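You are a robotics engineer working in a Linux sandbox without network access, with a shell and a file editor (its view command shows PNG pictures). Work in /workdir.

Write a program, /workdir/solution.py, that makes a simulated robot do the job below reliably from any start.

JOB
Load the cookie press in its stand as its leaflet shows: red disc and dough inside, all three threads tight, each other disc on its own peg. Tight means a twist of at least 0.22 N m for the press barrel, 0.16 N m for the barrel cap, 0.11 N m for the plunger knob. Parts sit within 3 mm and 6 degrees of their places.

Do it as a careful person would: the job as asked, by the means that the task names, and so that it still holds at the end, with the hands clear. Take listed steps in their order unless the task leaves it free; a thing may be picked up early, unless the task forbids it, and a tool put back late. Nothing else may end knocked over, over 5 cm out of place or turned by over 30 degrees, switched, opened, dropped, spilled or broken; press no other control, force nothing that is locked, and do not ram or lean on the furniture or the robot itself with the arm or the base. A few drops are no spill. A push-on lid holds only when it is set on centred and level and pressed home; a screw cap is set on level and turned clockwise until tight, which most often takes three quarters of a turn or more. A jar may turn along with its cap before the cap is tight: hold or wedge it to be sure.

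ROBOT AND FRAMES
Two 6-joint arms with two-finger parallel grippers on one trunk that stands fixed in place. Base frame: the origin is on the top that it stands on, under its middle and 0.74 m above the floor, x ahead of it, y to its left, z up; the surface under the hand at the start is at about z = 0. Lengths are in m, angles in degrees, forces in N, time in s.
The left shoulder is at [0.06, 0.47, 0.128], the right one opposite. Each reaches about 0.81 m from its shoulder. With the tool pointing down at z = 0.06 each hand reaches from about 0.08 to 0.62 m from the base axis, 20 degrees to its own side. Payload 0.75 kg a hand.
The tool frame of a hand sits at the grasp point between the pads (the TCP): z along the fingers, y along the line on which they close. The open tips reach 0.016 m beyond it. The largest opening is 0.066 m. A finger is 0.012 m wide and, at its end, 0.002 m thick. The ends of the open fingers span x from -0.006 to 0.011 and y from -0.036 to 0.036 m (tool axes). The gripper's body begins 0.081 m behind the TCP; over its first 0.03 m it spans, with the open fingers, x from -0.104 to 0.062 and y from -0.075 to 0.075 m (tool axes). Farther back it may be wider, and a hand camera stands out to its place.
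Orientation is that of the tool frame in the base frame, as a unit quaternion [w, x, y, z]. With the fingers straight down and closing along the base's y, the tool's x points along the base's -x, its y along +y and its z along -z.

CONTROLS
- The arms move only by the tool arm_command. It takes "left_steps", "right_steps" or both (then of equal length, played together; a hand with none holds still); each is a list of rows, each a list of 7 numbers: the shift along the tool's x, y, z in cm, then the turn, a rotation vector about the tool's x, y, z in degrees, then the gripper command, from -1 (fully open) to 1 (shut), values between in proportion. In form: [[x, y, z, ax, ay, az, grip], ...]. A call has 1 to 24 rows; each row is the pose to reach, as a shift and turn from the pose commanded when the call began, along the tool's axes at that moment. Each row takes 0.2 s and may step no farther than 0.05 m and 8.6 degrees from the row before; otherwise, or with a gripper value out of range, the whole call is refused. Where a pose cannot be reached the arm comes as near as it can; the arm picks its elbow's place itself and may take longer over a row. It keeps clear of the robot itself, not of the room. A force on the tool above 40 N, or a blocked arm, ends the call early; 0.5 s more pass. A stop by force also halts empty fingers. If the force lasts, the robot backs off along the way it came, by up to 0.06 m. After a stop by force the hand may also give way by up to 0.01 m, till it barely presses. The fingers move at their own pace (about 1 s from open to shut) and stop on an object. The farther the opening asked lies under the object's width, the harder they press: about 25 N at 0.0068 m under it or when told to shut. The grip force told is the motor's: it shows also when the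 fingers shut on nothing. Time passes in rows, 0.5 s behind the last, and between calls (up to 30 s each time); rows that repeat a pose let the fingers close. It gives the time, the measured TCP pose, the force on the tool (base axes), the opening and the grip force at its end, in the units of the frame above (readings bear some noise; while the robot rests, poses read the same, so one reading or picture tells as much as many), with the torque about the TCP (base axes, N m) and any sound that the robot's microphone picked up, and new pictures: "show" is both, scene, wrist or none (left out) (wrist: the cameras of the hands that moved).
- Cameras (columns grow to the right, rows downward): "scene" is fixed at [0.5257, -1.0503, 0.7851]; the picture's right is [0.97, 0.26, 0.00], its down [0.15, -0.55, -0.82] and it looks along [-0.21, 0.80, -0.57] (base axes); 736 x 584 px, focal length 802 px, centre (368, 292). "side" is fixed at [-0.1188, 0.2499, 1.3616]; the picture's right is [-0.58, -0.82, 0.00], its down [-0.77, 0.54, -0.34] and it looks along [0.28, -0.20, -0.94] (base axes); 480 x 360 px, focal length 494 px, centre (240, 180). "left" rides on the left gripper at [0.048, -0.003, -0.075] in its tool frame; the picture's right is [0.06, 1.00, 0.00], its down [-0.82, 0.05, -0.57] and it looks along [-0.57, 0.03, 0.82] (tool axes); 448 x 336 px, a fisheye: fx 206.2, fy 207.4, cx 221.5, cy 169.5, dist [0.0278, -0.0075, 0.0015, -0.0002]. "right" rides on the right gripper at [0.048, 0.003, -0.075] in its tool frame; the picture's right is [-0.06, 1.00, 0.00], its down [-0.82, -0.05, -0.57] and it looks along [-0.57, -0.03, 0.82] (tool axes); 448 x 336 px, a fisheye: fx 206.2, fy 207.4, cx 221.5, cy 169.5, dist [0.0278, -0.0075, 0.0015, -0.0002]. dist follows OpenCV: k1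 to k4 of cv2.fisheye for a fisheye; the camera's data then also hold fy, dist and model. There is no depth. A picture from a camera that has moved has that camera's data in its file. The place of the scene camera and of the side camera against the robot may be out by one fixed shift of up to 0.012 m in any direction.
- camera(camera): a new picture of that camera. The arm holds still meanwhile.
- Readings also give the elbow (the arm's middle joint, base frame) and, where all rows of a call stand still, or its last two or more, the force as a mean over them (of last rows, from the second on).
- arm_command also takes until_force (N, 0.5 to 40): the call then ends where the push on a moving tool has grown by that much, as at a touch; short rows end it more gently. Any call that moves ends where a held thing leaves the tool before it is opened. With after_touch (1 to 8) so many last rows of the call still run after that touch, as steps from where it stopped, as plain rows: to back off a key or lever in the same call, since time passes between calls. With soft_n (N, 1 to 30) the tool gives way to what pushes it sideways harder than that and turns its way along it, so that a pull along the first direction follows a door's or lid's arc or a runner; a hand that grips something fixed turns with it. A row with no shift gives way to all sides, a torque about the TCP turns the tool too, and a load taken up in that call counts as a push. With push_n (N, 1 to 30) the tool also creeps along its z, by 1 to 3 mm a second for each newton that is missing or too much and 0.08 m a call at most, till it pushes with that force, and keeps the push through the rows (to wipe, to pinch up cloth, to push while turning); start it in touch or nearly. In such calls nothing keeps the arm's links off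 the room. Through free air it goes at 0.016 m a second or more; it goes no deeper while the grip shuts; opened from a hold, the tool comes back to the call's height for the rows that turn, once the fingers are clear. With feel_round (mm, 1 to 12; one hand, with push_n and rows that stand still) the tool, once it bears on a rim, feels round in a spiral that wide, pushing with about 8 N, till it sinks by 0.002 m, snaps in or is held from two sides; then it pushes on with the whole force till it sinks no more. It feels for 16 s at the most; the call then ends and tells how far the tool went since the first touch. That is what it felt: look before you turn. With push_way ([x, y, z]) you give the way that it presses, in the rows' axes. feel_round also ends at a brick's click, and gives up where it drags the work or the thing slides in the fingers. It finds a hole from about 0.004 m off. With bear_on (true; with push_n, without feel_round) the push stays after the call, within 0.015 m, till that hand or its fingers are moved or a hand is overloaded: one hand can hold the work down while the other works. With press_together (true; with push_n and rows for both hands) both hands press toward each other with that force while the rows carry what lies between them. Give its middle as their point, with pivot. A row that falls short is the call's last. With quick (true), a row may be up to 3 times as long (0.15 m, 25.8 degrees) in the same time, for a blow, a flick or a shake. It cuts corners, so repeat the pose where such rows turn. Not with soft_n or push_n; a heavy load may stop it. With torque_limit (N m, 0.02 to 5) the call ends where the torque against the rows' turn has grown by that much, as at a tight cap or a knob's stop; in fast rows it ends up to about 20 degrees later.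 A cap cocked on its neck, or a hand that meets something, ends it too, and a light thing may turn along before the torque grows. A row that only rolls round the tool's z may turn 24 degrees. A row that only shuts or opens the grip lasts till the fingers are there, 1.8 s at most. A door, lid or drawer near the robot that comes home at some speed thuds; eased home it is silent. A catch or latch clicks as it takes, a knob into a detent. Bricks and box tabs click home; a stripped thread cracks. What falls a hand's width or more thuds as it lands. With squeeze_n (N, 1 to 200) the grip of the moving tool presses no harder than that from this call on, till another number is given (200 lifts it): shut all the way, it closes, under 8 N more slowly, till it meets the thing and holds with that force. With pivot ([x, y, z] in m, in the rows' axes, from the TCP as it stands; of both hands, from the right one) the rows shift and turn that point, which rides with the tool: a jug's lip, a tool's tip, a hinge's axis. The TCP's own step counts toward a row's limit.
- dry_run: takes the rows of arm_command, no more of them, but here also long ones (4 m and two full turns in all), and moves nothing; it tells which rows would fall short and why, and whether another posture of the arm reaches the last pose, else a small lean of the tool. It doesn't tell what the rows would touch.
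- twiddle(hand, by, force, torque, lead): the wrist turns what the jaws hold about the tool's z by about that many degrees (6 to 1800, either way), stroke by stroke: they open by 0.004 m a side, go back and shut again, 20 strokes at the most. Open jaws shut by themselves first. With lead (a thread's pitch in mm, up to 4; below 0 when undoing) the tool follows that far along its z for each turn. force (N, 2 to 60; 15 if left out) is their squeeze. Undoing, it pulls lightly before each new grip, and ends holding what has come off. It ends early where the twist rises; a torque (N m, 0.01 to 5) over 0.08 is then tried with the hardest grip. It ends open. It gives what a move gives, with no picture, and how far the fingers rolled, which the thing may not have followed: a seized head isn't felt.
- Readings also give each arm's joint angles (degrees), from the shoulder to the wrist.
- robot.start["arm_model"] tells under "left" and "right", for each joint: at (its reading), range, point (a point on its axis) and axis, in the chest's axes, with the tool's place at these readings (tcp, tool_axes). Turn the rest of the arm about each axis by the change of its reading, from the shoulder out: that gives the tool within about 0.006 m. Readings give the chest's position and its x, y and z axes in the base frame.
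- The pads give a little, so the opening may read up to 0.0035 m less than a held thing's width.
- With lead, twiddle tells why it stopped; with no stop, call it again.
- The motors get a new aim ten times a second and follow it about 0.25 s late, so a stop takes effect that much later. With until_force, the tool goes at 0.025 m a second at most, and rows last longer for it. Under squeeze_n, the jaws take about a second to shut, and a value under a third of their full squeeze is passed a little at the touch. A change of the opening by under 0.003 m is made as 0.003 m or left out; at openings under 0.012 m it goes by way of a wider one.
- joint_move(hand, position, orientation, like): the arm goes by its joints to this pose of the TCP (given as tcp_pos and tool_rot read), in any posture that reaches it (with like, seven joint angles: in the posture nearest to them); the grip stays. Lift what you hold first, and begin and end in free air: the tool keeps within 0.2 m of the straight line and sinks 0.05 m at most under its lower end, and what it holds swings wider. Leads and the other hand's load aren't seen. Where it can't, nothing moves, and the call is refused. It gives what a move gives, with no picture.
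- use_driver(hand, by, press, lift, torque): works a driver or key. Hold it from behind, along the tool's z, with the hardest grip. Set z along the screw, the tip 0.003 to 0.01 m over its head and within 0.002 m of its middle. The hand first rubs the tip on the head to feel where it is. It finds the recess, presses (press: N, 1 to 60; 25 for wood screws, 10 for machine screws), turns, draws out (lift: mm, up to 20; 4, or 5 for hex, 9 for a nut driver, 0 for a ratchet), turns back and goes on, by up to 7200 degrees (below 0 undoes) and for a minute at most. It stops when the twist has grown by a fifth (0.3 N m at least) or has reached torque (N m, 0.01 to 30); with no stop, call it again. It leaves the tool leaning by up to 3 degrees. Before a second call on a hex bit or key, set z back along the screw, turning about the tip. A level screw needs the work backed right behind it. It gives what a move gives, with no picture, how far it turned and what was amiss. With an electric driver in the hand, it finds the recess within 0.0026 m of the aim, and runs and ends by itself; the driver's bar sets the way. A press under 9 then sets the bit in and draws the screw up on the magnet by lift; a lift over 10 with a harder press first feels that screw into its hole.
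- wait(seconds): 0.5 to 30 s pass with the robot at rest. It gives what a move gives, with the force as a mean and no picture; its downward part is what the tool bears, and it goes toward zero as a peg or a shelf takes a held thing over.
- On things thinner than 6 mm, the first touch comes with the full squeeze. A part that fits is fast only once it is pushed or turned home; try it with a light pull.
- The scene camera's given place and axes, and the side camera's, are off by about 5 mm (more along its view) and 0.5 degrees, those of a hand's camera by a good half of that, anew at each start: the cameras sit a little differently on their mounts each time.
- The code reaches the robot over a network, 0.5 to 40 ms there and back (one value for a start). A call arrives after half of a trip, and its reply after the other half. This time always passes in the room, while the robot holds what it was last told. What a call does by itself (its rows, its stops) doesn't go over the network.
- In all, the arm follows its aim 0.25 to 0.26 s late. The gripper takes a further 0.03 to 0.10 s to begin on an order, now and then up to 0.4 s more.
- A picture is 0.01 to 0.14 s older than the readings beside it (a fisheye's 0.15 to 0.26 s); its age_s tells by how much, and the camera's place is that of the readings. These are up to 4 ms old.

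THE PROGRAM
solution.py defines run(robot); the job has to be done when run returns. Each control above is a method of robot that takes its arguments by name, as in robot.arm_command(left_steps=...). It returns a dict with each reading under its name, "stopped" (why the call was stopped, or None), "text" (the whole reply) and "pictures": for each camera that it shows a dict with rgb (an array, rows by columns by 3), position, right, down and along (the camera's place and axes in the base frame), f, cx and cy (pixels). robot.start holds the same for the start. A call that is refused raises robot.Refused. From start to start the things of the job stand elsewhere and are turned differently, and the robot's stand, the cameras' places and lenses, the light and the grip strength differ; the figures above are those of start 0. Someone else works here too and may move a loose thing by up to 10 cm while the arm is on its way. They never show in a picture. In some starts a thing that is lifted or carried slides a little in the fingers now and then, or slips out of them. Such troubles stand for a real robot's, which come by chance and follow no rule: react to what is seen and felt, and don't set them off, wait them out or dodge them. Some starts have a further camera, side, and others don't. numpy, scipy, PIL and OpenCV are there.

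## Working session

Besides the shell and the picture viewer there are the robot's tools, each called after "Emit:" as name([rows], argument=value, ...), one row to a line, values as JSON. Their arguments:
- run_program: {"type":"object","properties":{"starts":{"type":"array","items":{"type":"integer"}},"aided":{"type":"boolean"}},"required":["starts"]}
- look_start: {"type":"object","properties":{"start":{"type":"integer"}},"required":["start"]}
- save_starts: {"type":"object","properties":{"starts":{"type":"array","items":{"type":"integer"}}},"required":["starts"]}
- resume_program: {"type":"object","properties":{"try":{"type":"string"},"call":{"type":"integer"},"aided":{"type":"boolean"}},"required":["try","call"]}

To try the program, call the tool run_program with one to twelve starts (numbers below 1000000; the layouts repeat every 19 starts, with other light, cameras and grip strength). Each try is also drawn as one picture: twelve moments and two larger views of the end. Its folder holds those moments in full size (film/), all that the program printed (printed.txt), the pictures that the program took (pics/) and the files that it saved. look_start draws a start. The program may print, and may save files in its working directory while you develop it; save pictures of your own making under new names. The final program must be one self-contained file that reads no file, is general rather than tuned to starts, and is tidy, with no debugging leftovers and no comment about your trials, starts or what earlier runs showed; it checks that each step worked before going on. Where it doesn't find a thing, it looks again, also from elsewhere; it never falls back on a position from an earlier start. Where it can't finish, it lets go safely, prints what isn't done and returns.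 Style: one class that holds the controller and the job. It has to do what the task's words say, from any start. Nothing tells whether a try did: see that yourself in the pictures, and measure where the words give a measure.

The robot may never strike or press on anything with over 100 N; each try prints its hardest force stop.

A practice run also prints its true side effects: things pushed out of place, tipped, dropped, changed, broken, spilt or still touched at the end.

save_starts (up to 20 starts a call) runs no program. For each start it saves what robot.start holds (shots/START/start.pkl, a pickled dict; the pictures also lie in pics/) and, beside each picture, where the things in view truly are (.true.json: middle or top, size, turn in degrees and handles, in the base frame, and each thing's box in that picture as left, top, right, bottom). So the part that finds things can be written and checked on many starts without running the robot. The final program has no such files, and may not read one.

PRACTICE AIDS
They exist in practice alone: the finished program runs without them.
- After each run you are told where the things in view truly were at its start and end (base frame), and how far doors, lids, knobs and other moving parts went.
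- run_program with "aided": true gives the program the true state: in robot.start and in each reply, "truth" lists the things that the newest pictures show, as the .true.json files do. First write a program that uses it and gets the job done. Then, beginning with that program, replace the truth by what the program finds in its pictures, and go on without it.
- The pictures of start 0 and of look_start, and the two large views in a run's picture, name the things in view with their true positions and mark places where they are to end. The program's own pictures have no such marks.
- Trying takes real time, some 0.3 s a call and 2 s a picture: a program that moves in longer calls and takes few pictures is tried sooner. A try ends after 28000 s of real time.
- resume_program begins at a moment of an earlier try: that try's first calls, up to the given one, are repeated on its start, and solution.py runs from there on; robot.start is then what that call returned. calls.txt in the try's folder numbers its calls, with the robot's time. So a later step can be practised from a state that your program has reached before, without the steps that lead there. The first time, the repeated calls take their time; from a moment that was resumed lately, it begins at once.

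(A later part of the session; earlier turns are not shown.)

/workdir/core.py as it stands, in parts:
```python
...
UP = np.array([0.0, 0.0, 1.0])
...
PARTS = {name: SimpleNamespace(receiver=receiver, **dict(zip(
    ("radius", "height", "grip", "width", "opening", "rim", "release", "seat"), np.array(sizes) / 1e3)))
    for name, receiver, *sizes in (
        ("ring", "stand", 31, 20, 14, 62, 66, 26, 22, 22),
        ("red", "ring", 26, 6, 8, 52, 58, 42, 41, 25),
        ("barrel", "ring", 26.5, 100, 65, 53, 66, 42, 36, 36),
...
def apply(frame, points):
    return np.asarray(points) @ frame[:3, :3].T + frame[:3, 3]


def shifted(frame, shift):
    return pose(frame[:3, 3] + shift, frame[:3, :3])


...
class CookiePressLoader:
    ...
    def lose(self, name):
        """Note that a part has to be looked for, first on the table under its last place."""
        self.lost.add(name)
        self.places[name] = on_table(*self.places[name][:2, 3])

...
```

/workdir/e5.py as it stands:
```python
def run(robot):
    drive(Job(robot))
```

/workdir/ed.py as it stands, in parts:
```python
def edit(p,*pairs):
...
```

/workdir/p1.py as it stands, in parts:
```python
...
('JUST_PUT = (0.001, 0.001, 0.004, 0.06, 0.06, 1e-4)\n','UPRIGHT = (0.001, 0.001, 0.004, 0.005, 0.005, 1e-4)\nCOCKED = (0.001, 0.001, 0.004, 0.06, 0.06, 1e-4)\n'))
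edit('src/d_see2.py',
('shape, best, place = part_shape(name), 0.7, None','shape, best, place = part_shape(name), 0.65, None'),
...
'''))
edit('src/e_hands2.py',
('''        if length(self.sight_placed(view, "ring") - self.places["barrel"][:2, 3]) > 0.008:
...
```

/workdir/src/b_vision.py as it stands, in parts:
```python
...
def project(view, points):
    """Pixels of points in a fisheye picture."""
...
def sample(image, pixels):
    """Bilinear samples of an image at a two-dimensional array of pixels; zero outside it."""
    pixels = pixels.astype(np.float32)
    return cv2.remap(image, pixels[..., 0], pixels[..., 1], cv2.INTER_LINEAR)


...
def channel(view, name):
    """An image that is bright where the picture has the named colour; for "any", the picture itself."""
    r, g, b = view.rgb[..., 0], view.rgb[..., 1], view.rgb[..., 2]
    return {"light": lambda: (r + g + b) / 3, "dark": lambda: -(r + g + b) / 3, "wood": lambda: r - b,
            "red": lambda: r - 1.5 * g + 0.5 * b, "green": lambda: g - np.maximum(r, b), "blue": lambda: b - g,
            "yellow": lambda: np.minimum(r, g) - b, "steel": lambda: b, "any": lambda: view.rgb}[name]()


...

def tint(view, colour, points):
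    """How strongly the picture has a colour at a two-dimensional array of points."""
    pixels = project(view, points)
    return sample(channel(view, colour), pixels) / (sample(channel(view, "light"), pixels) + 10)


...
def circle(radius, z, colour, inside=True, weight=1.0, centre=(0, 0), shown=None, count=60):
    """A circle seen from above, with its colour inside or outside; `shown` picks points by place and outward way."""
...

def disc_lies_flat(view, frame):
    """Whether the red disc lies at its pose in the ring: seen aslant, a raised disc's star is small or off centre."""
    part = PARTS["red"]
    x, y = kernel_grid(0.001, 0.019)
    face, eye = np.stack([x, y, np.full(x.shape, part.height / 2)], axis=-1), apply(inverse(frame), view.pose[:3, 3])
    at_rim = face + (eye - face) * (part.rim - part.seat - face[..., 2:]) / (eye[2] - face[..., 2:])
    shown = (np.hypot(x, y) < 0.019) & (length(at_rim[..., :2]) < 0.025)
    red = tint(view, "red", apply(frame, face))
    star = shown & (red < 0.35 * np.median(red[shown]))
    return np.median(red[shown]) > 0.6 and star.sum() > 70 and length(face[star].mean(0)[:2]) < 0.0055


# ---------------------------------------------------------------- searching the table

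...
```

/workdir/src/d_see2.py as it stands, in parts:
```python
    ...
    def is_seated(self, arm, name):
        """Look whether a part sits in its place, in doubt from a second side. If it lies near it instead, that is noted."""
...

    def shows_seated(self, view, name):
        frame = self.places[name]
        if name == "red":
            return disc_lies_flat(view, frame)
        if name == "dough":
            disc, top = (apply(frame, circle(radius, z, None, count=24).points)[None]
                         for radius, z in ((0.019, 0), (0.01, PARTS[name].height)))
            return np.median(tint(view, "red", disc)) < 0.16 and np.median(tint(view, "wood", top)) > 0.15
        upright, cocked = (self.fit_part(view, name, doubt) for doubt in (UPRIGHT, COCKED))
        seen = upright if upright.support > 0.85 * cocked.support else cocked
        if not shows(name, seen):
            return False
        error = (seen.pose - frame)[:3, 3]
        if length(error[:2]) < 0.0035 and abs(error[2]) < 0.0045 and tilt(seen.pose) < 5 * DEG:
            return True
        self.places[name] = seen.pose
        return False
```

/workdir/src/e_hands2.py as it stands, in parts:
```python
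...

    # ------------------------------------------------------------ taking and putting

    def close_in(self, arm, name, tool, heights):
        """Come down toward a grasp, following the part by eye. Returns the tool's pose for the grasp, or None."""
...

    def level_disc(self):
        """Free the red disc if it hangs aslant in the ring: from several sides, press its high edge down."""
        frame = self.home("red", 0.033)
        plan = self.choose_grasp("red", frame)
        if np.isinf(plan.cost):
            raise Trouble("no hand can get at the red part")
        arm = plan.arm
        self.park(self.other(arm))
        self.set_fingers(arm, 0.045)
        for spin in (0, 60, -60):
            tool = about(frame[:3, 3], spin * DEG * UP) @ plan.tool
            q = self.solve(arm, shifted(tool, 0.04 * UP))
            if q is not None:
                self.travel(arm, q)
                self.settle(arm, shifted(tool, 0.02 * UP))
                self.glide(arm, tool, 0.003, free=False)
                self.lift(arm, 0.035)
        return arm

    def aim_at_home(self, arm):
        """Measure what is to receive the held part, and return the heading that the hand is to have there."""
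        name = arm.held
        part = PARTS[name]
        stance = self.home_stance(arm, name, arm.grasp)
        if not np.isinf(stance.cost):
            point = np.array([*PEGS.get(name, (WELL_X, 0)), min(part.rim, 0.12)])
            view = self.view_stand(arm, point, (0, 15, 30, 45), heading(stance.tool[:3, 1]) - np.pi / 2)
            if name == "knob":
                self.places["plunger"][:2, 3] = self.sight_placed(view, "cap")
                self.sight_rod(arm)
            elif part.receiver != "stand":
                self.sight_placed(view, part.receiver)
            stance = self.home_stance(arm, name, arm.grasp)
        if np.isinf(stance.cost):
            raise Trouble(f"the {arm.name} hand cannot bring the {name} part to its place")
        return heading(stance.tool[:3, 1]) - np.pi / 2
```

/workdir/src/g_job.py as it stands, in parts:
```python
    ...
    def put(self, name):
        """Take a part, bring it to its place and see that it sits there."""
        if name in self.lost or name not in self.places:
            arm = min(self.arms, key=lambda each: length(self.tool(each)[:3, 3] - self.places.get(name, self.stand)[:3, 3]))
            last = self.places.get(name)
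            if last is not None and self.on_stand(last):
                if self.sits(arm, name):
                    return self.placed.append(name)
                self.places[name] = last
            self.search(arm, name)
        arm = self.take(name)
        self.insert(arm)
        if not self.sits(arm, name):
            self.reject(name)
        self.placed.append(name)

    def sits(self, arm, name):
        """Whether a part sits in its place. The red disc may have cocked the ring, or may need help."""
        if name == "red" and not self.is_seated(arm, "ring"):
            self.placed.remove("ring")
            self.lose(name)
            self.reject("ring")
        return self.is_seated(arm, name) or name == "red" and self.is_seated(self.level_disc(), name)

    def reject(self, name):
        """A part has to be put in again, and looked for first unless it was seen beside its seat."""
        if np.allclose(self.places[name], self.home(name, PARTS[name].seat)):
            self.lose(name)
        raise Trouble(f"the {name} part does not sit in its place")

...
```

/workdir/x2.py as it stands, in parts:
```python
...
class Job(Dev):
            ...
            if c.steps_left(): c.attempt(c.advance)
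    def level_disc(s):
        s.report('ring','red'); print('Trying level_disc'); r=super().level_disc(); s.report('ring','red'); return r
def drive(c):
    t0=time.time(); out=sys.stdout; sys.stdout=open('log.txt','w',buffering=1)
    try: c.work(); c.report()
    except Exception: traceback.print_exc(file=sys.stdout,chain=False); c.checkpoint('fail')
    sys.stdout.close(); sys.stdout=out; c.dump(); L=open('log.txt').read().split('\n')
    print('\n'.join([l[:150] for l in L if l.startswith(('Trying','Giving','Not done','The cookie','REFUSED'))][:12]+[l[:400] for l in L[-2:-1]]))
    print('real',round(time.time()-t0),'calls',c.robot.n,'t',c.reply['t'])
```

```bash
cd /workdir && cut -c1-200 runs/066_start8/printed.txt | head -90
```

```text
 plan barrel 0.26 right lean 75
   [243] sight barrel 1.00/84 1.00/84 err [-3.4  2.  -3.4] tilt 90.0
   [246] sight barrel 1.00/84 1.00/84 err [-3.3  2.1 -3.9] tilt 90.0
   [250] sight barrel 1.00/81 1.00/81 err [-3.   1.8 -3.5] tilt 90.0
   [259] held barrel 1.00/81 1.00/72 change [-0.1 -1.1  0.2] 0.8 err [-3.4  2.4 -3.6] foot 97.9 tilt 90.6 90 F [-1.8, -2.8, -1.1]
   [264] stand True 0.96/50 err [-3.7  1.9 -0.5] 0.4
   [264] sight ring 0.78/161 0.78/161 err [-4.9  2.7 -0. ] tilt 0.9
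REFUSED joint_move it found no way there; nothing moved {'position': [0.445, -0.114, 0.232], 'like': [41.301, 2.51, 0.0, 119.142, -10.763, -21.539, 4.96]}
   [271] held barrel 0.78/161 1.00/72 change [ 1.2 -0.2  0.6] 0.1 err [-3.7  1.3 -1.5] foot 50.5 tilt 0.2 1 F [-0.3, -0.3, 0.4]
   [271] moved? False 0.00/0 [0.  0.  0.5]
   [277] held barrel 0.00/0 1.00/72 change [-0.4  0.3 -0.2] 3.2 err [-3.2  1.8 -1.8] foot 41.3 tilt 1.5 2 F [-1.1, 1.0, 9.5]
  TRUTH ring [-0.4 -0.1] z22 t0 y56 | red [ 0.8 -2. ] z22 t21 y-76 | barrel [ 1.2 -5. ] z42 t2 y-135
   [281] held barrel 1.00/72 1.00/72 change [ 0.5 -0.3 -0. ] 0.3 err [-3.8  2.2 -0.9] foot 68.1 tilt 1.0 1 F [0.8, -0.5, -2.9]
REFUSED joint_move it found no way there; nothing moved {'position': [0.379, -0.034, 0.217], 'like': [54.616, 45.976, 0.0, 19.905, -2.458, 111.485, 8.196]}
   [287] stand True 0.97/50 err [-3.4  2.  -0.5] 0.4
   [287] sight ring 0.82/161 0.82/161 err [-4.9  2.4 -0.2] tilt 0.9
REFUSED joint_move it found no way there; nothing moved {'position': [0.443, -0.114, 0.231], 'like': [41.248, 3.099, 0.0, 120.551, -10.007, -26.301, 4.163]}
   [294] held barrel 0.82/161 1.00/72 change [-0.5  0.  -0.2] 0.1 err [-3.3  1.6 -1.1] foot 53.9 tilt 0.3 1 F [1.0, 0.5, 0.8]
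   [294] moved? False 0.00/0 [0.  0.  0.5]
   [301] held barrel 0.00/0 1.00/72 change [-0.  -0.   0.1] 3.4 err [-3.5  1.4 -0.9] foot 41.1 tilt 1.6 2 F [-1.2, -0.4, 11.7]
  TRUTH ring [-0.4 -0.1] z22 t0 y54 | red [-0.  -3.1] z22 t21 y-81 | barrel [ 0.2 -5.1] z42 t2 y-136
   [305] held barrel 1.00/72 1.00/72 change [ 0.3  0.  -0. ] 0.6 err [-4.1  2.1 -1.5] foot 68.5 tilt 1.0 2 F [-1.3, 0.2, -2.8]
REFUSED joint_move it found no way there; nothing moved {'position': [0.379, -0.034, 0.217], 'like': [54.589, 45.976, 0.0, 19.905, -2.458, 111.485, 8.173]}
   [311] stand True 0.97/49 err [-3.4  2.  -0.3] 0.4
   [311] sight ring 0.78/161 0.75/161 err [-5.   2.5 -0.1] tilt 0.9
REFUSED joint_move it found no way there; nothing moved {'position': [0.441, -0.113, 0.231], 'like': [41.254, 3.877, 0.0, 121.732, -9.318, -30.992, 3.405]}
   [318] held barrel 0.75/161 1.00/72 change [-0.  -0.   0.3] 0.1 err [-3.   1.9 -1.3] foot 52.7 tilt 0.3 1 F [0.4, 0.0, 0.7]
   [318] moved? False 0.00/0 [0.  0.  0.3]
   [323] held barrel 0.00/0 1.00/72 change [-0.1 -0.1 -0.6] 3.4 err [-3.7  0.8 -1. ] foot 41.0 tilt 1.6 2 F [0.8, 1.5, 9.6]
  TRUTH ring [-0.4 -0.1] z22 t0 y53 | red [-0.  -3.1] z23 t21 y-82 | barrel [ 0.4 -7.1] z42 t2 y-137
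   [327] held barrel 1.00/72 1.00/72 change [ 0.3 -0.1  0.1] 0.1 err [-3.4  1.2 -1.3] foot 67.7 tilt 1.5 2 F [0.4, 0.6, -2.9]
REFUSED joint_move it found no way there; nothing moved {'position': [0.379, -0.034, 0.217], 'like': [54.591, 45.976, 0.0, 19.905, -2.458, 111.485, 8.187]}
   [333] stand True 0.98/48 err [-3.5  2.  -0.5] 0.3
   [333] sight ring 0.78/161 0.78/161 err [-4.9  3.1 -0.1] tilt 0.8
REFUSED joint_move it found no way there; nothing moved {'position': [0.44, -0.112, 0.232], 'like': [41.368, 5.065, 0.0, 122.75, -8.565, -36.358, 2.582]}
   [340] held barrel 0.78/161 1.00/72 change [-0.1  0.2  0.3] 0.0 err [-3.7  0.9 -1.6] foot 52.4 tilt 0.2 2 F [0.4, 0.4, 0.7]
   [340] moved? False 0.00/0 [0.  0.  0.5]
   [345] held barrel 0.00/0 1.00/72 change [-0.1  0.  -0.4] 1.8 err [-3.   1.2 -1.6] foot 40.4 tilt 1.2 3 F [-0.1, 1.5, 12.7]
  TRUTH ring [-0.4 -0.1] z22 t0 y53 | red [-0.2 -2.1] z24 t19 y-82 | barrel [ 1.1 -4. ] z40 t3 y-137
   [349] held barrel 1.00/72 1.00/72 change [0.  0.1 0.1] 0.7 err [-4.4  1.6 -1.9] foot 68.1 tilt 1.1 3 F [0.4, 0.5, -3.2]
REFUSED joint_move it found no way there; nothing moved {'position': [0.366, -0.053, 0.256], 'like': [54.598, 41.625, 0.0, 19.916, -2.458, 115.867, 8.191]}
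   [355] stand True 0.95/50 err [-3.5  1.7 -0.6] 0.2
   [355] sight ring 0.78/161 0.78/161 err [-4.9  3.2 -0.2] tilt 0.7
REFUSED joint_move it found no way there; nothing moved {'position': [0.44, -0.116, 0.271], 'like': [41.321, 0.583, 0.0, 120.256, -8.448, -30.406, 2.237]}
   [362] held barrel 0.78/161 1.00/72 change [-0.  -0.2  0.1] 0.0 err [-3.2  1.6 -1.2] foot 51.8 tilt 0.1 2 F [-0.1, -0.3, 0.1]
   [362] moved? False 0.00/0 [0.  0.  0.6]
   [371] held barrel 0.00/0 1.00/72 change [-0.2  0.2  0.1] 1.3 err [-3.1  1.4 -1.8] foot 40.2 tilt 1.7 3 F [1.3, 0.8, 10.1]
  TRUTH ring [-0.4 -0.1] z22 t0 y54 | red [-1.2 -1.2] z25 t0 y-81 | barrel [ 1.3 -6. ] z40 t3 y-138
   [375] held barrel 1.00/72 1.00/72 change [ 0.4 -0.1 -0. ] 0.1 err [-4.5  1.4 -1.9] foot 67.1 tilt 1.3 3 F [0.1, 0.5, -2.3]
REFUSED joint_move it found no way there; nothing moved {'position': [0.366, -0.054, 0.256], 'like': [54.578, 41.625, 0.0, 19.916, -2.458, 115.867, 8.179]}
   [381] stand True 0.95/50 err [-3.7  1.8 -0.6] 0.3
   [381] sight ring 0.75/161 0.75/161 err [-5.   2.9 -0.6] tilt 0.8
REFUSED joint_move it found no way there; nothing moved {'position': [0.44, -0.115, 0.271], 'like': [41.325, 1.185, 0.0, 120.583, -8.26, -32.74, 1.979]}
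   [388] held barrel 0.75/161 1.00/72 change [-0.1  0.2  0.2] 0.0 err [-4.   1.2 -1.9] foot 52.1 tilt 0.1 2 F [-1.5, -0.9, 0.8]
   [388] moved? False 0.00/0 [0.  0.  0.6]
   [396] held barrel 0.00/0 1.00/68 change [ 0.3 -0.2 -0.6] 3.6 err [-4.3  0.2 -2.4] foot 33.6 tilt 2.2 0 F [-3.7, -3.4, 12.1]
  TRUTH ring [-0.3 -1.1] z22 t0 y51 | red [-0.2 -2.1] z25 t0 y-86 | barrel [-1.1 -2.2] z35 t0 y-138
   [400] stand True 0.67/123 err [-2.9  2.6 -0.4] 0.8
   [401] sight ring 0.93/54 0.93/54 err [-4.5  3.4 -0.2] tilt 0.2
   [401] caught? True 0.99/76 0.50/69 [np.float64(36.6), np.float64(39.1)] barrel [-0.2 -2.1] z35 t0 y-138
   [408] stand True 0.88/82 err [-3.4  1.4  0.3] 0.7
   [408] seated? barrel True 1.00/68[ 0.1 -0.7 -1.6]t0.1 0.99/68[ 0.3 -0.8 -1.6]t0.2
  TRUTH ring [-0.2 -2.1] z22 t0 y51 | red [ 0.8 -2. ] z25 t0 y-86 | barrel [-0.2 -2.1] z36 t0 y-138
Traceback (most recent call last):
  File "solution.py", line 1913, in run
    try: c.attempt(c.advance)
         ~~~~~~~~~^^^^^^^^^^^
  File "solution.py", line 1741, in attempt
    return step()
  File "solution.py", line 1754, in advance
    (self.put if verb == "put" else self.screw)(name)
    ~~~~~~~~~~~~~~~~~~~~~~~~~~~~~~~~~~~~~~~~~~~^^^^^^
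  File "solution.py", line 1876, in put
    super().put(n); c.report(); c.checkpoint(n)
                                ~~~~~~~~~~~~^^^
  File "solution.py", line 1810, in checkpoint
    pickle.dump((d,s.robot.n,s.robot.truth),open(f'ck_{tag}.pkl','wb')); print(f'== checkpoint {tag} call {s.robot.n} t={s.reply["t"]}')
    ~~~~~~~~~~~^^^^^^^^^^^^^^^^^^^^^^^^^^^^^^^^^^^^^^^^^^^^^^^^^^^^^^^^
AttributeError: Can't get local object 'run.<locals>.e'
```

```bash
cd /workdir && python3 - <<'EOF'
from ed import edit
edit('src/e_hands2.py',(('    def level_disc(','    def aim_at_home'),''))
edit('src/b_vision.py',(('def disc_lies_flat','# ---------------------------------------------------------------- searching'),''),
 (('def tint(','\n\n# ------'),'''def tint(view, colour, frame, radius):
    """How strongly a level circle has a colour, in the median."""
    pixels = project(view, apply(frame, circle(radius, 0, None, count=24).points))[None]
    return np.median(sample(channel(view, colour), pixels) / (sample(channel(view, "light"), pixels) + 10))
'''))
edit('src/d_see2.py',
 (('    def shows_seated','        upright, cocked ='),'''    def shows_seated(self, view, name):
        """The red disc may still hang aslant: the barrel's rim presses it down, or else cannot reach its own seat."""
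        frame = self.places[name]
        if name == "red":
            return tint(view, "red", shifted(frame, PARTS[name].height * UP), 0.019) > 0.5
        if name == "dough":
            return tint(view, "red", frame, 0.019) < 0.16 and tint(view, "wood", shifted(frame, PARTS[name].height * UP), 0.01) > 0.15
'''))
edit('src/g_job.py',
 ('if self.sits(arm, name):','if self.is_seated(arm, name):'),
 (('        if not self.sits(arm, name):','    def reject'),'''        if name == "red" and not self.is_seated(arm, "ring"):
            self.lose(name)
            self.placed.remove("ring")
            self.reject("ring")
        if not self.is_seated(arm, name):
            self.reject(name)
        self.placed.append(name)

'''))
edit('x2.py',(("    def level_disc(s):","def drive"),""))
EOF
python3 build.py x2.py e5.py && python3 -c "import solution" && timeout 570 python3 t22.py 0 5 10 12 13 14 15 17 18
```

```text
0 ring l15:0.5 red r0:0.0 barr l-75:2.6 barr l75:1.1 [r22 100 h65 5.8] doug l30:1.7 plun r15:0.4 cap r15:0.4 [r0 320 h85 1.4] knob l20:0.7 [r0 160 h85 2.0] blue r0:1.1 gree r0:0.6 yell r0:0.2 2s
5 ring l0:0.0 red r0:0.0 barr l75:1.1 barr l75:0.9 [r22 90 h65 5.4] doug l0:0.0 plun l0:0.3 cap r15:0.5 [r0 320 h85 1.2] knob l30:0.0 [l12 140 h85 3.3] blue r0:0.9 gree r0:1.1 yell r0:0.0 2s
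10 ring l0:0.0 red r0:0.0 barr l75:0.2 barr l75:0.9 [r22 90 h65 5.4] doug l0:0.0 plun r0:0.0 cap r0:0.0 [r0 320 h85 1.2] knob r30:0.1 [l0 170 h85 1.9] blue r0:0.9 gree r0:1.1 yell r0:0.1 2s
12 ring l15:0.5 red r0:0.0 barr l75:0.9 barr l75:1.4 [r22 90 h65 6.1] doug l30:1.6 plun r15:0.5 cap r30:1.0 [r0 320 h85 1.6] knob l30:1.0 [r0 170 h85 1.9] blue r0:1.1 gree r0:0.6 yell r0:0.2 2s
13 ring l0:0.0 red r0:0.0 barr l75:0.6 barr l75:0.8 [r22 90 h65 5.4] doug l15:0.5 plun r15:0.5 cap l15:0.5 [r0 320 h85 1.2] knob r20:0.5 [r0 170 h85 1.9] blue r0:0.5 gree r0:1.0 yell r0:0.1 2s
14 ring l0:0.0 red r0:0.0 barr l75:0.6 barr l75:0.8 [r22 90 h65 5.4] doug l0:0.0 plun l0:0.0 cap r0:0.0 [r0 320 h85 1.2] knob r30:0.2 [r0 170 h85 1.9] blue r0:0.8 gree r0:1.2 yell r0:0.1 2s
15 ring r0:0.0 red r15:1.5 barr l-75:2.1 barr l75:0.1 [r22 100 h65 5.5] doug l0:0.0 plun l0:0.0 cap l0:0.0 [r0 320 h85 1.2] knob l20:1.2 [r0 170 h85 1.9] blue r-20:2.2 gree r-20:2.5 yell r0:0.1 2s
17 ring l0:0.0 red r0:0.1 barr l75:0.7 barr l75:0.8 [r22 90 h65 6.0] doug l0:0.0 plun r30:1.0 cap l0:0.0 [l0 320 h85 1.7] knob l30:0.1 [l0 170 h85 1.9] blue r0:0.9 gree r0:1.1 yell r0:0.0 2s
18 ring l0:0.2 red r15:0.5 barr l75:2.4 barr l75:0.3 [r22 80 h65 6.3] doug l0:0.0 plun l0:0.0 cap l15:0.5 [l0 320 h85 2.0] knob l30:0.9 [l0 170 h85 1.9] blue r0:0.9 gree r0:1.1 yell r0:0.1 2s
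```

Emit:
run_program(starts=[10,12,13,15], aided=true)

```text
start 10: the program ran to its end; ended at 1519 s after 1163 calls; force stops 0; side effects: none; picture: runs/067_start10/film.png
truly, at the start (base frame, m): press stand middle [0.167, -0.076, 0.028], turned -93.0 degrees; nose ring middle [0.151, 0.126, 0.01], turned 83.0 degrees; blue disc middle [0.115, -0.25, 0.016], turned -100.0 degrees; red disc middle [0.188, -0.263, 0.016], turned -100.0 degrees; green disc middle [0.26, -0.277, 0.016], turned -100.0 degrees; yellow disc middle [0.333, -0.29, 0.016], turned -100.0 degrees; chilled dough log middle [0.2, 0.245, 0.034], turned -106.0 degrees; press plunger middle [0.3, -0.167, 0.045], turned 164.0 degrees; press barrel middle [0.393, 0.234, 0.026], turned -15.0 degrees; barrel cap middle [0.361, -0.078, 0.009], turned -6.0 degrees; plunger knob middle [0.365, 0.133, 0.016], turned -128.0 degrees; ribbed drainer middle [0.224, -0.27, 0.007], turned -100.0 degrees; press leaflet middle [0.584, -0.03, 0.133], turned -90.0 degrees; white saucer middle [0.2, 0.245, 0.007], turned -106.0 degrees
truly, at the end (base frame, m): press stand middle [0.166, -0.081, 0.028], turned -93.0 degrees; nose ring middle [0.169, -0.013, 0.032], turned 63.0 degrees; blue disc middle [0.198, -0.095, 0.041], turned -149.0 degrees; red disc middle [0.17, -0.012, 0.028], turned -63.0 degrees; green disc middle [0.135, -0.093, 0.041], turned 91.0 degrees; yellow disc middle [0.164, -0.156, 0.041], turned -59.0 degrees; chilled dough log middle [0.167, -0.014, 0.061], turned -136.0 degrees; press plunger middle [0.168, -0.013, 0.136], turned -12.0 degrees; press barrel middle [0.169, -0.013, 0.081], turned -80.0 degrees; barrel cap middle [0.169, -0.013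, 0.128], turned -154.0 degrees; plunger knob middle [0.168, -0.013, 0.185], turned 44.0 degrees; cake pillar middle [0.307, -0.58, 0.05], turned -90.0 degrees; sugar bee middle [0.255, -0.58, 0.038], turned 0.0 degrees; sugar bee middle [0.203, -0.58, 0.038], turned 0.0 degrees; ribbed drainer middle [0.224, -0.27, 0.007], turned -100.0 degrees; cake pillar middle [0.307, -0.635, 0.05], turned -90.0 degrees
Trying again: the ring part does not sit in its place.
REFUSED joint_move it found no way there; nothing moved {'position': [0.183, 0.004, 0.223], 'like': [76.831, -4.48, 0.0, 127.31, 11.353, -19.899, -9.5
Trying again: the right arm has no clear way.
Trying again: the right arm has no clear way.
Trying again: the right arm has no clear way.
The cookie press is loaded.
  TRUTH ring [-0.1 -0.6] z22 t0 y63 | red [-1.1  0.4] z25 t0 y-63 | barrel [-0.1 -0.6] z31 t0 y-80 | dough [ 1.  -2.5] z31 t0 y-136 | plunger [-0.  -1.6] z91 t0 y-12 | cap [-0.1 -0.6] z119 t0 y-154 | knob [-0.  -1.6] z169 t0 y44 | blue [0.3 0.7] z38 t0 y-149 | green [1.6 1.7] z38 t0 y91 | yellow [-1.   1.9] z38 t0 y-59
real 2352 calls 1162 t 1519.0

start 12: the program ran to its end; ended at 1568 s after 1164 calls; force stops 0; side effects: none; picture: runs/067_start12/film.png
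truly, at the start (base frame, m): press stand middle [0.254, -0.075, 0.028], turned 151.0 degrees; nose ring middle [0.207, 0.136, 0.01], turned 82.0 degrees; blue disc middle [0.193, -0.282, 0.016], turned -92.0 degrees; red disc middle [0.267, -0.284, 0.016], turned -92.0 degrees; green disc middle [0.341, -0.286, 0.016], turned -92.0 degrees; yellow disc middle [0.414, -0.289, 0.016], turned -92.0 degrees; chilled dough log middle [0.331, 0.341, 0.034], turned -61.0 degrees; press plunger middle [0.469, -0.084, 0.045], turned 41.0 degrees; press barrel middle [0.433, 0.136, 0.026], turned -3.0 degrees; barrel cap middle [0.295, 0.17, 0.009], turned 104.0 degrees; plunger knob middle [0.459, 0.299, 0.016], turned 31.0 degrees; white saucer middle [0.331, 0.341, 0.007], turned -61.0 degrees; ribbed drainer middle [0.304, -0.285, 0.007], turned -92.0 degrees; press leaflet middle [0.634, 0.02, 0.133], turned -90.0 degrees; cake pillar middle [0.357, -0.53, 0.05], turned -90.0 degrees; sugar bee middle [0.305, -0.53, 0.038], turned 0.0 degrees
truly, at the end (base frame, m): press stand middle [0.25, -0.073, 0.028], turned 150.0 degrees; nose ring middle [0.309, -0.106, 0.032], turned 55.0 degrees; blue disc middle [0.224, -0.094, 0.041], turned 88.0 degrees; red disc middle [0.308, -0.106, 0.028], turned -77.0 degrees; green disc middle [0.256, -0.038, 0.041], turned -32.0 degrees; yellow disc middle [0.183, -0.036, 0.041], turned -3.0 degrees; chilled dough log middle [0.307, -0.107, 0.061], turned -103.0 degrees; press plunger middle [0.308, -0.106, 0.136], turned -146.0 degrees; press barrel middle [0.309, -0.106, 0.081], turned -89.0 degrees; barrel cap middle [0.309, -0.106, 0.128], turned -100.0 degrees; plunger knob middle [0.308, -0.106, 0.185], turned 130.0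 degrees; sugar bee middle [0.253, -0.53, 0.038], turned 0.0 degrees; sugar bee middle [0.305, -0.53, 0.038], turned 0.0 degrees; cake pillar middle [0.357, -0.53, 0.05], turned -90.0 degrees; sugar bee middle [0.253, -0.585, 0.038], turned 0.0 degrees; sugar bee middle [0.305, -0.585, 0.038], turned 0.0 degrees
REFUSED joint_move it found no way there; nothing moved {'position': [0.325, -0.088, 0.245], 'like': [61.907, 17.485, 0.0, 95.976, -31.111, -16.564, 2
The cookie press is loaded.
  TRUTH ring [ 0.4 -0.9] z22 t0 y55 | red [ 1.3 -0.4] z25 t0 y-77 | barrel [ 0.4 -0.9] z31 t0 y-89 | dough [1.6 0.9] z31 t0 y-103 | plunger [ 1.3 -0.4] z91 t0 y-146 | cap [ 0.4 -0.9] z119 t0 y-100 | knob [ 1.3 -0.4] z169 t0 y130 | blue [ 0.  -0.8] z38 t0 y88 | green [ 0.3 -1.3] z38 t0 y-32 | yellow [0.5 1.5] z38 t0 y-3
real 2435 calls 1163 t 1568.3

start 13: the program ran to its end; ended at 816 s after 659 calls; force stops 0; side effects: none; picture: runs/067_start13/film.png
truly, at the start (base frame, m): press stand middle [0.241, -0.046, 0.028], turned 9.0 degrees; nose ring middle [0.406, 0.095, 0.01], turned -21.0 degrees; blue disc middle [0.234, -0.275, 0.016], turned -67.0 degrees; red disc middle [0.302, -0.247, 0.016], turned -67.0 degrees; green disc middle [0.371, -0.219, 0.016], turned -67.0 degrees; yellow disc middle [0.439, -0.19, 0.016], turned -67.0 degrees; chilled dough log middle [0.289, 0.189, 0.034], turned -88.0 degrees; press plunger middle [0.448, -0.029, 0.045], turned -17.0 degrees; press barrel middle [0.459, 0.343, 0.026], turned 53.0 degrees; barrel cap middle [0.261, 0.293, 0.009], turned 171.0 degrees; plunger knob middle [0.269, 0.085, 0.016], turned 110.0 degrees; ribbed drainer middle [0.336, -0.233, 0.007], turned -67.0 degrees; white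 saucer middle [0.289, 0.189, 0.007], turned -88.0 degrees; press leaflet middle [0.626, 0.059, 0.133], turned -91.0 degrees; cake pillar middle [0.357, -0.53, 0.05], turned -90.0 degrees; sugar bee middle [0.305, -0.53, 0.038], turned 0.0 degrees
truly, at the end (base frame, m): press stand middle [0.243, -0.052, 0.028], turned 11.0 degrees; nose ring middle [0.176, -0.066, 0.032], turned -53.0 degrees; blue disc middle [0.234, -0.275, 0.016], turned -67.0 degrees; red disc middle [0.177, -0.067, 0.028], turned -30.0 degrees; green disc middle [0.371, -0.219, 0.016], turned -67.0 degrees; yellow disc middle [0.439, -0.19, 0.016], turned -67.0 degrees; chilled dough log middle [0.175, -0.067, 0.061], turned -117.0 degrees; press plunger middle [0.176, -0.066, 0.136], turned 12.0 degrees; press barrel middle [0.176, -0.066, 0.081], turned -76.0 degrees; barrel cap middle [0.176, -0.066, 0.132], turned 134.0 degrees; plunger knob middle [0.269, 0.085, 0.016], turned 110.0 degrees; sugar bee middle [0.305, -0.53, 0.038], turned 0.0 degrees; sugar bee middle [0.253, -0.53, 0.038], turned 0.0 degrees; cake pillar middle [0.357, -0.53, 0.05], turned -90.0 degrees; sugar bee middle [0.305, -0.585, 0.038], turned 0.0 degrees; sugar bee middle [0.253, -0.585, 0.038], turned 0.0 degrees
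Trying again: the ring part does not sit in its place.
REFUSED joint_move it found no way there; nothing moved {'position': [0.166, -0.072, 0.185], 'like': [81.772, 22.594, 0.0, 70.618, -8.705, 62.548, 29.
REFUSED joint_move it found no way there; nothing moved {'position': [0.166, -0.072, 0.185], 'like': [81.772, 22.594, 0.0, 70.618, -8.705, 62.548, 29.
REFUSED joint_move it found no way there; nothing moved {'position': [0.166, -0.072, 0.185], 'like': [81.772, 22.594, 0.0, 70.618, -8.705, 62.548, 29.
Trying again: the left arm has no clear way.
Trying again: the right arm has no clear way.
Trying again: the right arm has no clear way.
Trying again: the right arm has no clear way.
Trying again: the right arm has no clear way.
Trying again: the right arm has no clear way.
Trying again: the right arm has no clear way.
Trying again: the right arm has no clear way.
  TRUTH ring [-0.4 -1. ] z22 t0 y-53 | red [ 0.4 -2.1] z25 t0 y-30 | barrel [-0.4 -1. ] z31 t0 y-76 | dough [-1.6 -1.7] z31 t0 y-117 | plunger [-0.4 -1. ] z91 t0 y12 | cap [-0.4 -1. ] z124 t0 y134
real 1028 calls 656 t 816.2

start 15: the program ran to its end; ended at 1598 s after 1211 calls; force stops 0; side effects: none; picture: runs/067_start15/film.png
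truly, at the start (base frame, m): press stand middle [0.206, -0.07, 0.028], turned -90.0 degrees; nose ring middle [0.335, -0.163, 0.01], turned -145.0 degrees; blue disc middle [0.02, -0.279, 0.016], turned -104.0 degrees; red disc middle [0.091, -0.297, 0.016], turned -104.0 degrees; green disc middle [0.163, -0.314, 0.016], turned -104.0 degrees; yellow disc middle [0.235, -0.332, 0.016], turned -104.0 degrees; chilled dough log middle [0.116, 0.228, 0.034], turned -88.0 degrees; press plunger middle [0.068, 0.101, 0.045], turned -39.0 degrees; press barrel middle [0.251, 0.124, 0.026], turned 123.0 degrees; barrel cap middle [0.388, 0.33, 0.009], turned 131.0 degrees; plunger knob middle [0.096, -0.068, 0.016], turned -101.0 degrees; cake pillar middle [0.257, -0.58, 0.05], turned -90.0 degrees; honeycomb plate middle [0.36, -0.635, 0.037], turned -90.0 degrees; cake pillar middle [0.257, -0.635, 0.05], turned -90.0 degrees; sugar bee middle [0.205, -0.58, 0.038], turned 0.0 degrees; press leaflet middle [0.534, -0.03, 0.133], turned -90.0 degrees
truly, at the end (base frame, m): press stand middle [0.206, -0.072, 0.028], turned -90.0 degrees; nose ring middle [0.205, -0.005, 0.032], turned -131.0 degrees; blue disc middle [0.238, -0.085, 0.041], turned 107.0 degrees; red disc middle [0.205, -0.005, 0.028], turned 3.0 degrees; green disc middle [0.174, -0.083, 0.041], turned 92.0 degrees; yellow disc middle [0.205, -0.149, 0.041], turned -59.0 degrees; chilled dough log middle [0.205, -0.005, 0.061], turned -109.0 degrees; press plunger middle [0.205, -0.006, 0.136], turned 134.0 degrees; press barrel middle [0.205, -0.005, 0.081], turned -98.0 degrees; barrel cap middle [0.205, -0.005, 0.128], turned -100.0 degrees; plunger knob middle [0.205, -0.006, 0.185], turned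 -2.0 degrees; cake pillar middle [0.257, -0.58, 0.05], turned -90.0 degrees; sugar bee middle [0.205, -0.58, 0.038], turned 0.0 degrees; sugar bee middle [0.153, -0.58, 0.038], turned 0.0 degrees; cake pillar middle [0.257, -0.635, 0.05], turned -90.0 degrees; ribbed drainer middle [0.127, -0.306, 0.007], turned -104.0 degrees
REFUSED joint_move it found no way there; nothing moved {'position': [0.203, 0.007, 0.226], 'like': [71.946, -4.23, 0.0, 127.184, -6.238, -20.93, 0.22
REFUSED joint_move it found no way there; nothing moved {'position': [0.12, -0.058, 0.219], 'like': [83.821, 43.072, 0.0, 24.93, -0.794, 110.693, 6.09
REFUSED joint_move it found no way there; nothing moved {'position': [0.203, 0.008, 0.226], 'like': [71.864, -3.874, 0.0, 127.938, -6.067, -23.531, -0
REFUSED joint_move it found no way there; nothing moved {'position': [0.12, -0.058, 0.219], 'like': [83.789, 43.1, 0.0, 24.878, -0.794, 110.718, 6.066
REFUSED joint_move it found no way there; nothing moved {'position': [0.201, 0.008, 0.226], 'like': [71.961, -3.03, 0.0, 129.308, -5.476, -28.669, -0.
Trying again: the barrel's thread did not catch, so its other end goes down.
REFUSED joint_move it found no way there; nothing moved {'position': [0.239, 0.165, 0.224], 'like': [61.386, -7.627, 0.0, 100.146, -3.438, 77.561, -16
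REFUSED joint_move it found no way there; nothing moved {'position': [0.249, 0.047, 0.198], 'like': [66.692, -4.94, 0.0, 114.133, -4.118, 23.697, -83.
REFUSED joint_move it found no way there; nothing moved {'position': [0.249, 0.047, 0.198], 'like': [66.692, -4.94, 0.0, 114.133, -4.568, 23.697, -83.
REFUSED joint_move it found no way there; nothing moved {'position': [0.203, 0.008, 0.226], 'like': [71.87, -4.318, 0.0, 127.27, -6.532, -20.914, 0.84
The cookie press is loaded.
  TRUTH ring [ 1. -1.] z22 t0 y-131 | red [ 1. -1.] z25 t0 y3 | barrel [ 1. -1.] z31 t0 y-98 | dough [ 1. -1.] z31 t0 y-109 | plunger [ 2. -1.] z91 t0 y134 | cap [ 1. -1.] z119 t0 y-100 | knob [ 2. -1.] z169 t0 y-2 | blue [1. 0.] z38 t0 y107 | green [-1.  0.] z38 t0 y92 | yellow [ 1. -1.] z38 t0 y-59
real 2557 calls 1202 t 1598.4
```

```bash
cd /workdir && cat t46.py; for s in 10 12 15; do echo "=== $s"; grep -E "stroke|wind |plan screw" runs/067_start$s/log.txt | cut -c1-250 | awk '!/stroke 1[67][0-9] False wind run/'; done
```

```text
import re,sys,glob
for f in sys.argv[1:]:
    L=open(f'runs/{f}/log.txt').read().split('\n'); print('==',f)
    for part,base in (('barrel','ring'),('cap','barrel'),('knob','plunger')):
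        out=[]; r0=None; last=None
        for l in L:
            k=re.search(part+r' \[[^]]*\] z(\d+) t(\d+) y(-?\d+)',l); p=re.search(base+r' \[[^]]*\] z(\d+) t\d+ y(-?\d+)',l)
            if k and p and 'TRUTH' in l:
                rel=(int(p[2])-int(k[3]))%360; s=re.search(r'stroke (\S+) (\S+).*Mz (\S+)',l)
                if r0 is None: r0=rel
                x=(rel-r0-(0 if part=='knob' else 180)+180)%360-180
                if abs(x)<45 and x!=last: out.append(f"{x}"+(f'(M{s[3]})' if s else ''))
                last=x
        print('  ',part,' '.join(out[:14]))
=== 10
 plan screw barrel 5.44 right lean 22 stroke 90 holder [-77.  20. 130.   0. -35.   0.] lean 65
   [330] stroke 90 False wind run Fz 0.8 Mz 0.05 gf 30.4 30.8  TRUTH barrel [ 0.9 -0.7] z35 t0 y16 | ring [ 0.9 -0.7] z22 t0 y68
   [343] stroke 90 False wind run Fz 0.4 Mz 0.0 gf 30.3 31.3  TRUTH barrel [ 0.9 -0.7] z34 t0 y-73 | ring [ 0.9 -0.7] z22 t0 y68
   [356] stroke 90 False wind run Fz 0.9 Mz 0.02 gf 31.1 31.2  TRUTH barrel [ 0.9 -0.7] z33 t0 y-163 | ring [ 0.9 -0.7] z22 t0 y68
   [369] stroke 91 False wind run Fz 0.1 Mz 0.03 gf 30.6 30.4  TRUTH barrel [ 1.  -1.7] z33 t0 y107 | ring [ 1.  -1.7] z22 t0 y69
   [383] stroke 91 False wind run Fz 0.1 Mz 0.05 gf 31.2 31.2  TRUTH barrel [0.8 0.3] z32 t0 y16 | ring [0.8 0.3] z22 t0 y68
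   [396] stroke 76 False wind run Fz 0.8 Mz 0.04 gf 30.4 31.2  TRUTH barrel [0.8 0.3] z31 t0 y-59 | ring [0.8 0.3] z22 t0 y69
   wind barrel True M [3, 10, 2, 29, 50, 69] H [0, 0, 20, 44, 57] F [1, 0]
   [414] stroke 19 True wind wind Fz -1.6 Mz 0.69 gf 31.0 30.9  TRUTH barrel [-0.1 -0.8] z31 t0 y-78 | ring [-0.1 -0.8] z22 t0 y65
 plan screw cap 1.2 right lean 0 stroke 320 holder [-78.  22. 135.   0. -62.   0.] lean 85
   [611] stroke 320 False wind run Fz -4.2 Mz 0.03 gf 30.6 30.7  TRUTH cap [ 0.9 -0.5] z121 t0 y63 | barrel [ 0.9 -0.5] z31 t0 y-79
   [626] stroke 207 False wind run Fz -1.9 Mz 0.21 gf 30.3 30.5  TRUTH cap [ 0.9 -0.5] z119 t0 y-145 | barrel [ 0.9 -0.5] z31 t0 y-80
   wind cap True M [27, 31, 33] H [28, 30, 32] F [6]
   [647] stroke 9 True wind wind Fz 2.3 Mz 0.33 gf 31.1 31.5  TRUTH cap [0.8 1.5] z119 t0 y-156 | barrel [0.8 1.5] z31 t0 y-82
 plan screw knob 1.91 left lean 0 stroke 170 holder [ 77.   7. 139.   0. -50.   0.] lean 85
 plan screw knob 1.93 left lean 0 stroke 170 holder [ 77.   7. 139.   0. -50.   0.] lean 85
 plan screw knob 1.92 left lean 0 stroke 170 holder [ 77.   7. 139.   0. -50.   0.] lean 85
 plan screw knob 1.92 right lean 0 stroke 170 holder [-78.  10. 134.   0. -48.   0.] lean 85
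   [939] stroke 107 False wind run Fz 2.8 Mz 0.12 gf 30.8 31.0  TRUTH knob [-0.1  0.4] z169 t0 y-100 | plunger [-0.1  0.4] z91 t0 y-172
   wind knob True M [-2, 19, 13, 11, 17] H [-9, 14, 9, 17, 15] F [4, 1]
   [957] stroke 18 True wind wind Fz 3.6 Mz 0.17 gf 30.6 31.2  TRUTH knob [-0.1 -0.6] z169 t0 y-119 | plunger [-0.1 -0.6] z91 t0 y178
   wind knob False M [7, 13, 13, 17, 18, 21, 14, 7, 17, 15, 10, 14, 19, 12, 11, 11, 17, 17, 15, 15, 11, 16, 20, 17, 9, 13] H [10, 7, 8, 3, 8] F [4, 12, 9, 12, 15, 14, 19, 16, 22]
   [995] stroke 99 False wind push Fz 18.1 Mz 0.13 gf 30.8 31.3  TRUTH knob [-1.  -1.6] z169 t0 y143 | plunger [-1.  -1.6] z91 t0 y87
   wind knob False M [11, 22, 17, 15, 17, 27, 20, 24, 13, 12, 17, 19, 29, 10, 11, 20, 20, 11, 6, 5, 17, 13, 11, 9, 8, 8] H [8, 0, 7, 9, 7] F [4, 11, 15, 16, 18, 18, 21, 21, 20]
   [1033] stroke 100 False wind push Fz 19.1 Mz 0.08 gf 31.1 31.1  TRUTH knob [-0.  -1.6] z169 t0 y44 | plunger [-0.  -1.6] z91 t0 y-12
=== 12
 plan screw barrel 6.05 right lean 22 stroke 90 holder [-50.  57.  54. -70.  70. 105.] lean 65
   [325] stroke 90 False wind run Fz 1.6 Mz 0.07 gf 33.2 32.4  TRUTH barrel [0.8 1.6] z35 t0 y16 | ring [0.8 1.6] z22 t0 y67
   [338] stroke 90 False wind run Fz 4.1 Mz 0.06 gf 32.7 32.5  TRUTH barrel [-0.1  1.1] z34 t0 y-74 | ring [-0.1  1.1] z22 t0 y65
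   [351] stroke 90 False wind run Fz 2.7 Mz 0.05 gf 33.1 32.8  TRUTH barrel [0.4 0.3] z33 t0 y-164 | ring [0.4 0.3] z22 t0 y65
   [364] stroke 90 False wind run Fz 1.0 Mz 0.05 gf 32.7 33.0  TRUTH barrel [1.3 0.7] z33 t0 y106 | ring [1.3 0.7] z22 t0 y65
   [377] stroke 90 False wind run Fz 2.6 Mz 0.03 gf 32.9 33.4  TRUTH barrel [0.4 0.3] z32 t0 y16 | ring [0.4 0.3] z22 t0 y65
   [390] stroke 79 False wind run Fz 2.6 Mz 0.02 gf 32.4 32.7  TRUTH barrel [1.3 0.7] z31 t0 y-63 | ring [1.3 0.7] z22 t0 y65
   wind barrel True M [4, 5, 26, 57, 62] H [4, 1, 19, 41, 66] F [3, 2]
   [407] stroke 16 True wind wind Fz 2.2 Mz 0.62 gf 33.2 32.9  TRUTH barrel [0.3 1.3] z31 t0 y-80 | ring [0.3 1.3] z22 t0 y61
 plan screw cap 1.64 right lean 0 stroke 320 holder [-54.  42.  91.  58. -54. -38.] lean 85
   [607] stroke 319 False wind run Fz 3.6 Mz 0.06 gf 32.5 33.0  TRUTH cap [-0.1 -0.1] z121 t0 y129 | barrel [-0.1 -0.1] z31 t0 y-82
   [622] stroke 207 False wind run Fz 2.4 Mz 0.19 gf 33.1 33.3  TRUTH cap [-0.5 -1.4] z119 t0 y-79 | barrel [-0.5 -1.4] z31 t0 y-83
   wind cap True M [23, 27, 30, 30, 65] H [18, 26, 28, 28, 54] F [8, 4]
   [641] stroke 15 True wind wind Fz 9.6 Mz 0.65 gf 33.2 32.5  TRUTH cap [ 0.4 -0.9] z119 t0 y-97 | barrel [ 0.4 -0.9] z31 t0 y-86
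 plan screw knob 1.89 right lean 0 stroke 170 holder [-66.  29. 101.   0. -34.   0.] lean 85
   [924] stroke 109 False wind run Fz -0.3 Mz 0.15 gf 32.8 33.0  TRUTH knob [-1.  -0.6] z169 t0 y-19 | plunger [-1.  -0.6] z91 t0 y53
   wind knob True M [16, 19, 18] H [14, 17, 18] F [3]
   [940] stroke 10 True wind wind Fz 4.9 Mz 0.18 gf 32.9 33.3  TRUTH knob [0.8 0.4] z169 t0 y-30 | plunger [0.8 0.4] z91 t0 y48
   wind knob False M [17, 13, 14, 10, 15, 13, 11, 9, 14, 20, 10, 10, 15, 12, 17, 11, 3, 11, 14, 17, 11, 16, 15, 14, 14, 13] H [11, 5, 9, 9, 8] F [3, 7, 13, 14, 15, 19, 16, 18, 21]
   [980] stroke 99 False wind push Fz 19.3 Mz 0.13 gf 32.5 33.1  TRUTH knob [ 1.8 -1.3] z169 t0 y-129 | plunger [ 1.8 -1.3] z91 t0 y-46
   wind knob False M [3, 16, 11, 8, 16, 19, 14, 12, 8, 13, 13, 20, 11, 10, 15, 15, 18, 11, 13, 15, 16, 10, 8, 22, 23, 21] H [5, 11, 9, 7, 6] F [6, 14, 16, 15, 18, 19, 18, 21, 27]
   [1021] stroke 99 False wind push Fz 27.4 Mz 0.21 gf 33.0 33.2  TRUTH knob [2.5 1.4] z169 t1 y131 | plunger [2.1 0.1] z91 t1 y-146
=== 15
 plan screw barrel 5.48 right lean 22 stroke 100 holder [-65.  21. 127.  37. -37. -20.] lean 65
   [369] stroke 100 False wind run Fz 0.9 Mz 0.06 gf 33.0 32.3  TRUTH barrel [-1.  1.] z35 t0 y-2 | ring [-1.  1.] z22 t0 y-120
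   [382] stroke 99 False wind run Fz 3.1 Mz 0.02 gf 32.4 32.8  TRUTH barrel [ 0. -1.] z34 t0 y-103 | ring [ 0. -1.] z22 t0 y-122
   [395] stroke 100 False wind run Fz 1.6 Mz 0.06 gf 32.5 32.6  TRUTH barrel [0. 0.] z33 t0 y157 | ring [0. 0.] z22 t0 y-121
   [408] stroke 99 False wind run Fz 2.4 Mz 0.04 gf 33.0 32.9  TRUTH barrel [-1.  0.] z32 t0 y57 | ring [-1.  0.] z22 t0 y-121
   [421] stroke 99 False wind run Fz 3.3 Mz 0.05 gf 32.6 33.7  TRUTH barrel [-1.  0.] z31 t0 y-42 | ring [-1.  0.] z22 t0 y-121
   [434] stroke 31 False wind run Fz 1.9 Mz 0.04 gf 32.7 33.2  TRUTH barrel [-1.  0.] z31 t0 y-73 | ring [-1.  0.] z22 t0 y-121
   wind barrel True M [7, 5, 12, 41, 59] H [4, 5, 12, 33, 50] F [1, 4]
   [451] stroke 16 True wind wind Fz 3.0 Mz 0.59 gf 32.9 33.1  TRUTH barrel [0. 0.] z31 t0 y-92 | ring [0. 0.] z22 t0 y-124
 plan screw cap 1.22 right lean 0 stroke 320 holder [-73.  22. 134.   0. -62.   0.] lean 85
   [625] stroke 320 False wind run Fz 11.4 Mz 0.02 gf 33.7 32.3  TRUTH cap [0. 0.] z121 t0 y126 | barrel [0. 0.] z31 t0 y-92
   [644] stroke 207 False wind run Fz -2.8 Mz 0.22 gf 32.5 33.3  TRUTH cap [ 0. -1.] z119 t0 y-82 | barrel [ 0. -1.] z31 t0 y-93
   wind cap True M [23, 28, 33, 31] H [26, 27, 27, 35] F [8, 10]
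   [660] stroke 13 True wind wind Fz 10.3 Mz 0.31 gf 32.4 33.3  TRUTH cap [-1. -1.] z119 t0 y-97 | barrel [-1. -1.] z31 t0 y-95
 plan screw knob 1.86 left lean 0 stroke 170 holder [ 73.   9. 135.   0. -49.   0.] lean 85
   [979] stroke 109 False wind run Fz 4.2 Mz 0.14 gf 32.6 32.8  TRUTH knob [ 0. -1.] z169 t0 y-153 | plunger [ 0. -1.] z91 t0 y-32
   wind knob True M [15, 19, 17] H [14, 12, 15] F [2]
   [994] stroke 10 True wind wind Fz 4.7 Mz 0.17 gf 33.3 33.3  TRUTH knob [0. 0.] z169 t0 y-164 | plunger [0. 0.] z91 t0 y-35
   wind knob False M [18, 17, 17, 23, 20, 19, 13, 27, 21, 14, 18, 18, 14, 22, 14, 15, 18, 25, 16, 13, 13, 14, 17, 13, 9, 12] H [3, 18, 7, 12, 17] F [2, 12, 10, 10, 10, 13, 17, 18, 17]
   [1032] stroke 100 False wind push Fz 13.3 Mz 0.12 gf 32.7 32.6  TRUTH knob [ 2. -1.] z169 t0 y96 | plunger [ 2. -1.] z91 t0 y-129
   wind knob False M [18, 25, 17, 9, 17, 16, 18, 21, 16, 15, 17, 13, 21, 13, 12, 14, 14, 12, 16, 13, 14, 12, 16, 13, 18, 15] H [6, 8, 15, 9, 16] F [1, 13, 14, 15, 17, 18, 18, 21, 18]
   [1070] stroke 99 False wind push Fz 17.8 Mz 0.15 gf 32.5 33.2  TRUTH knob [ 1. -1.] z169 t0 y-2 | plunger [ 1. -1.] z91 t0 y134
```

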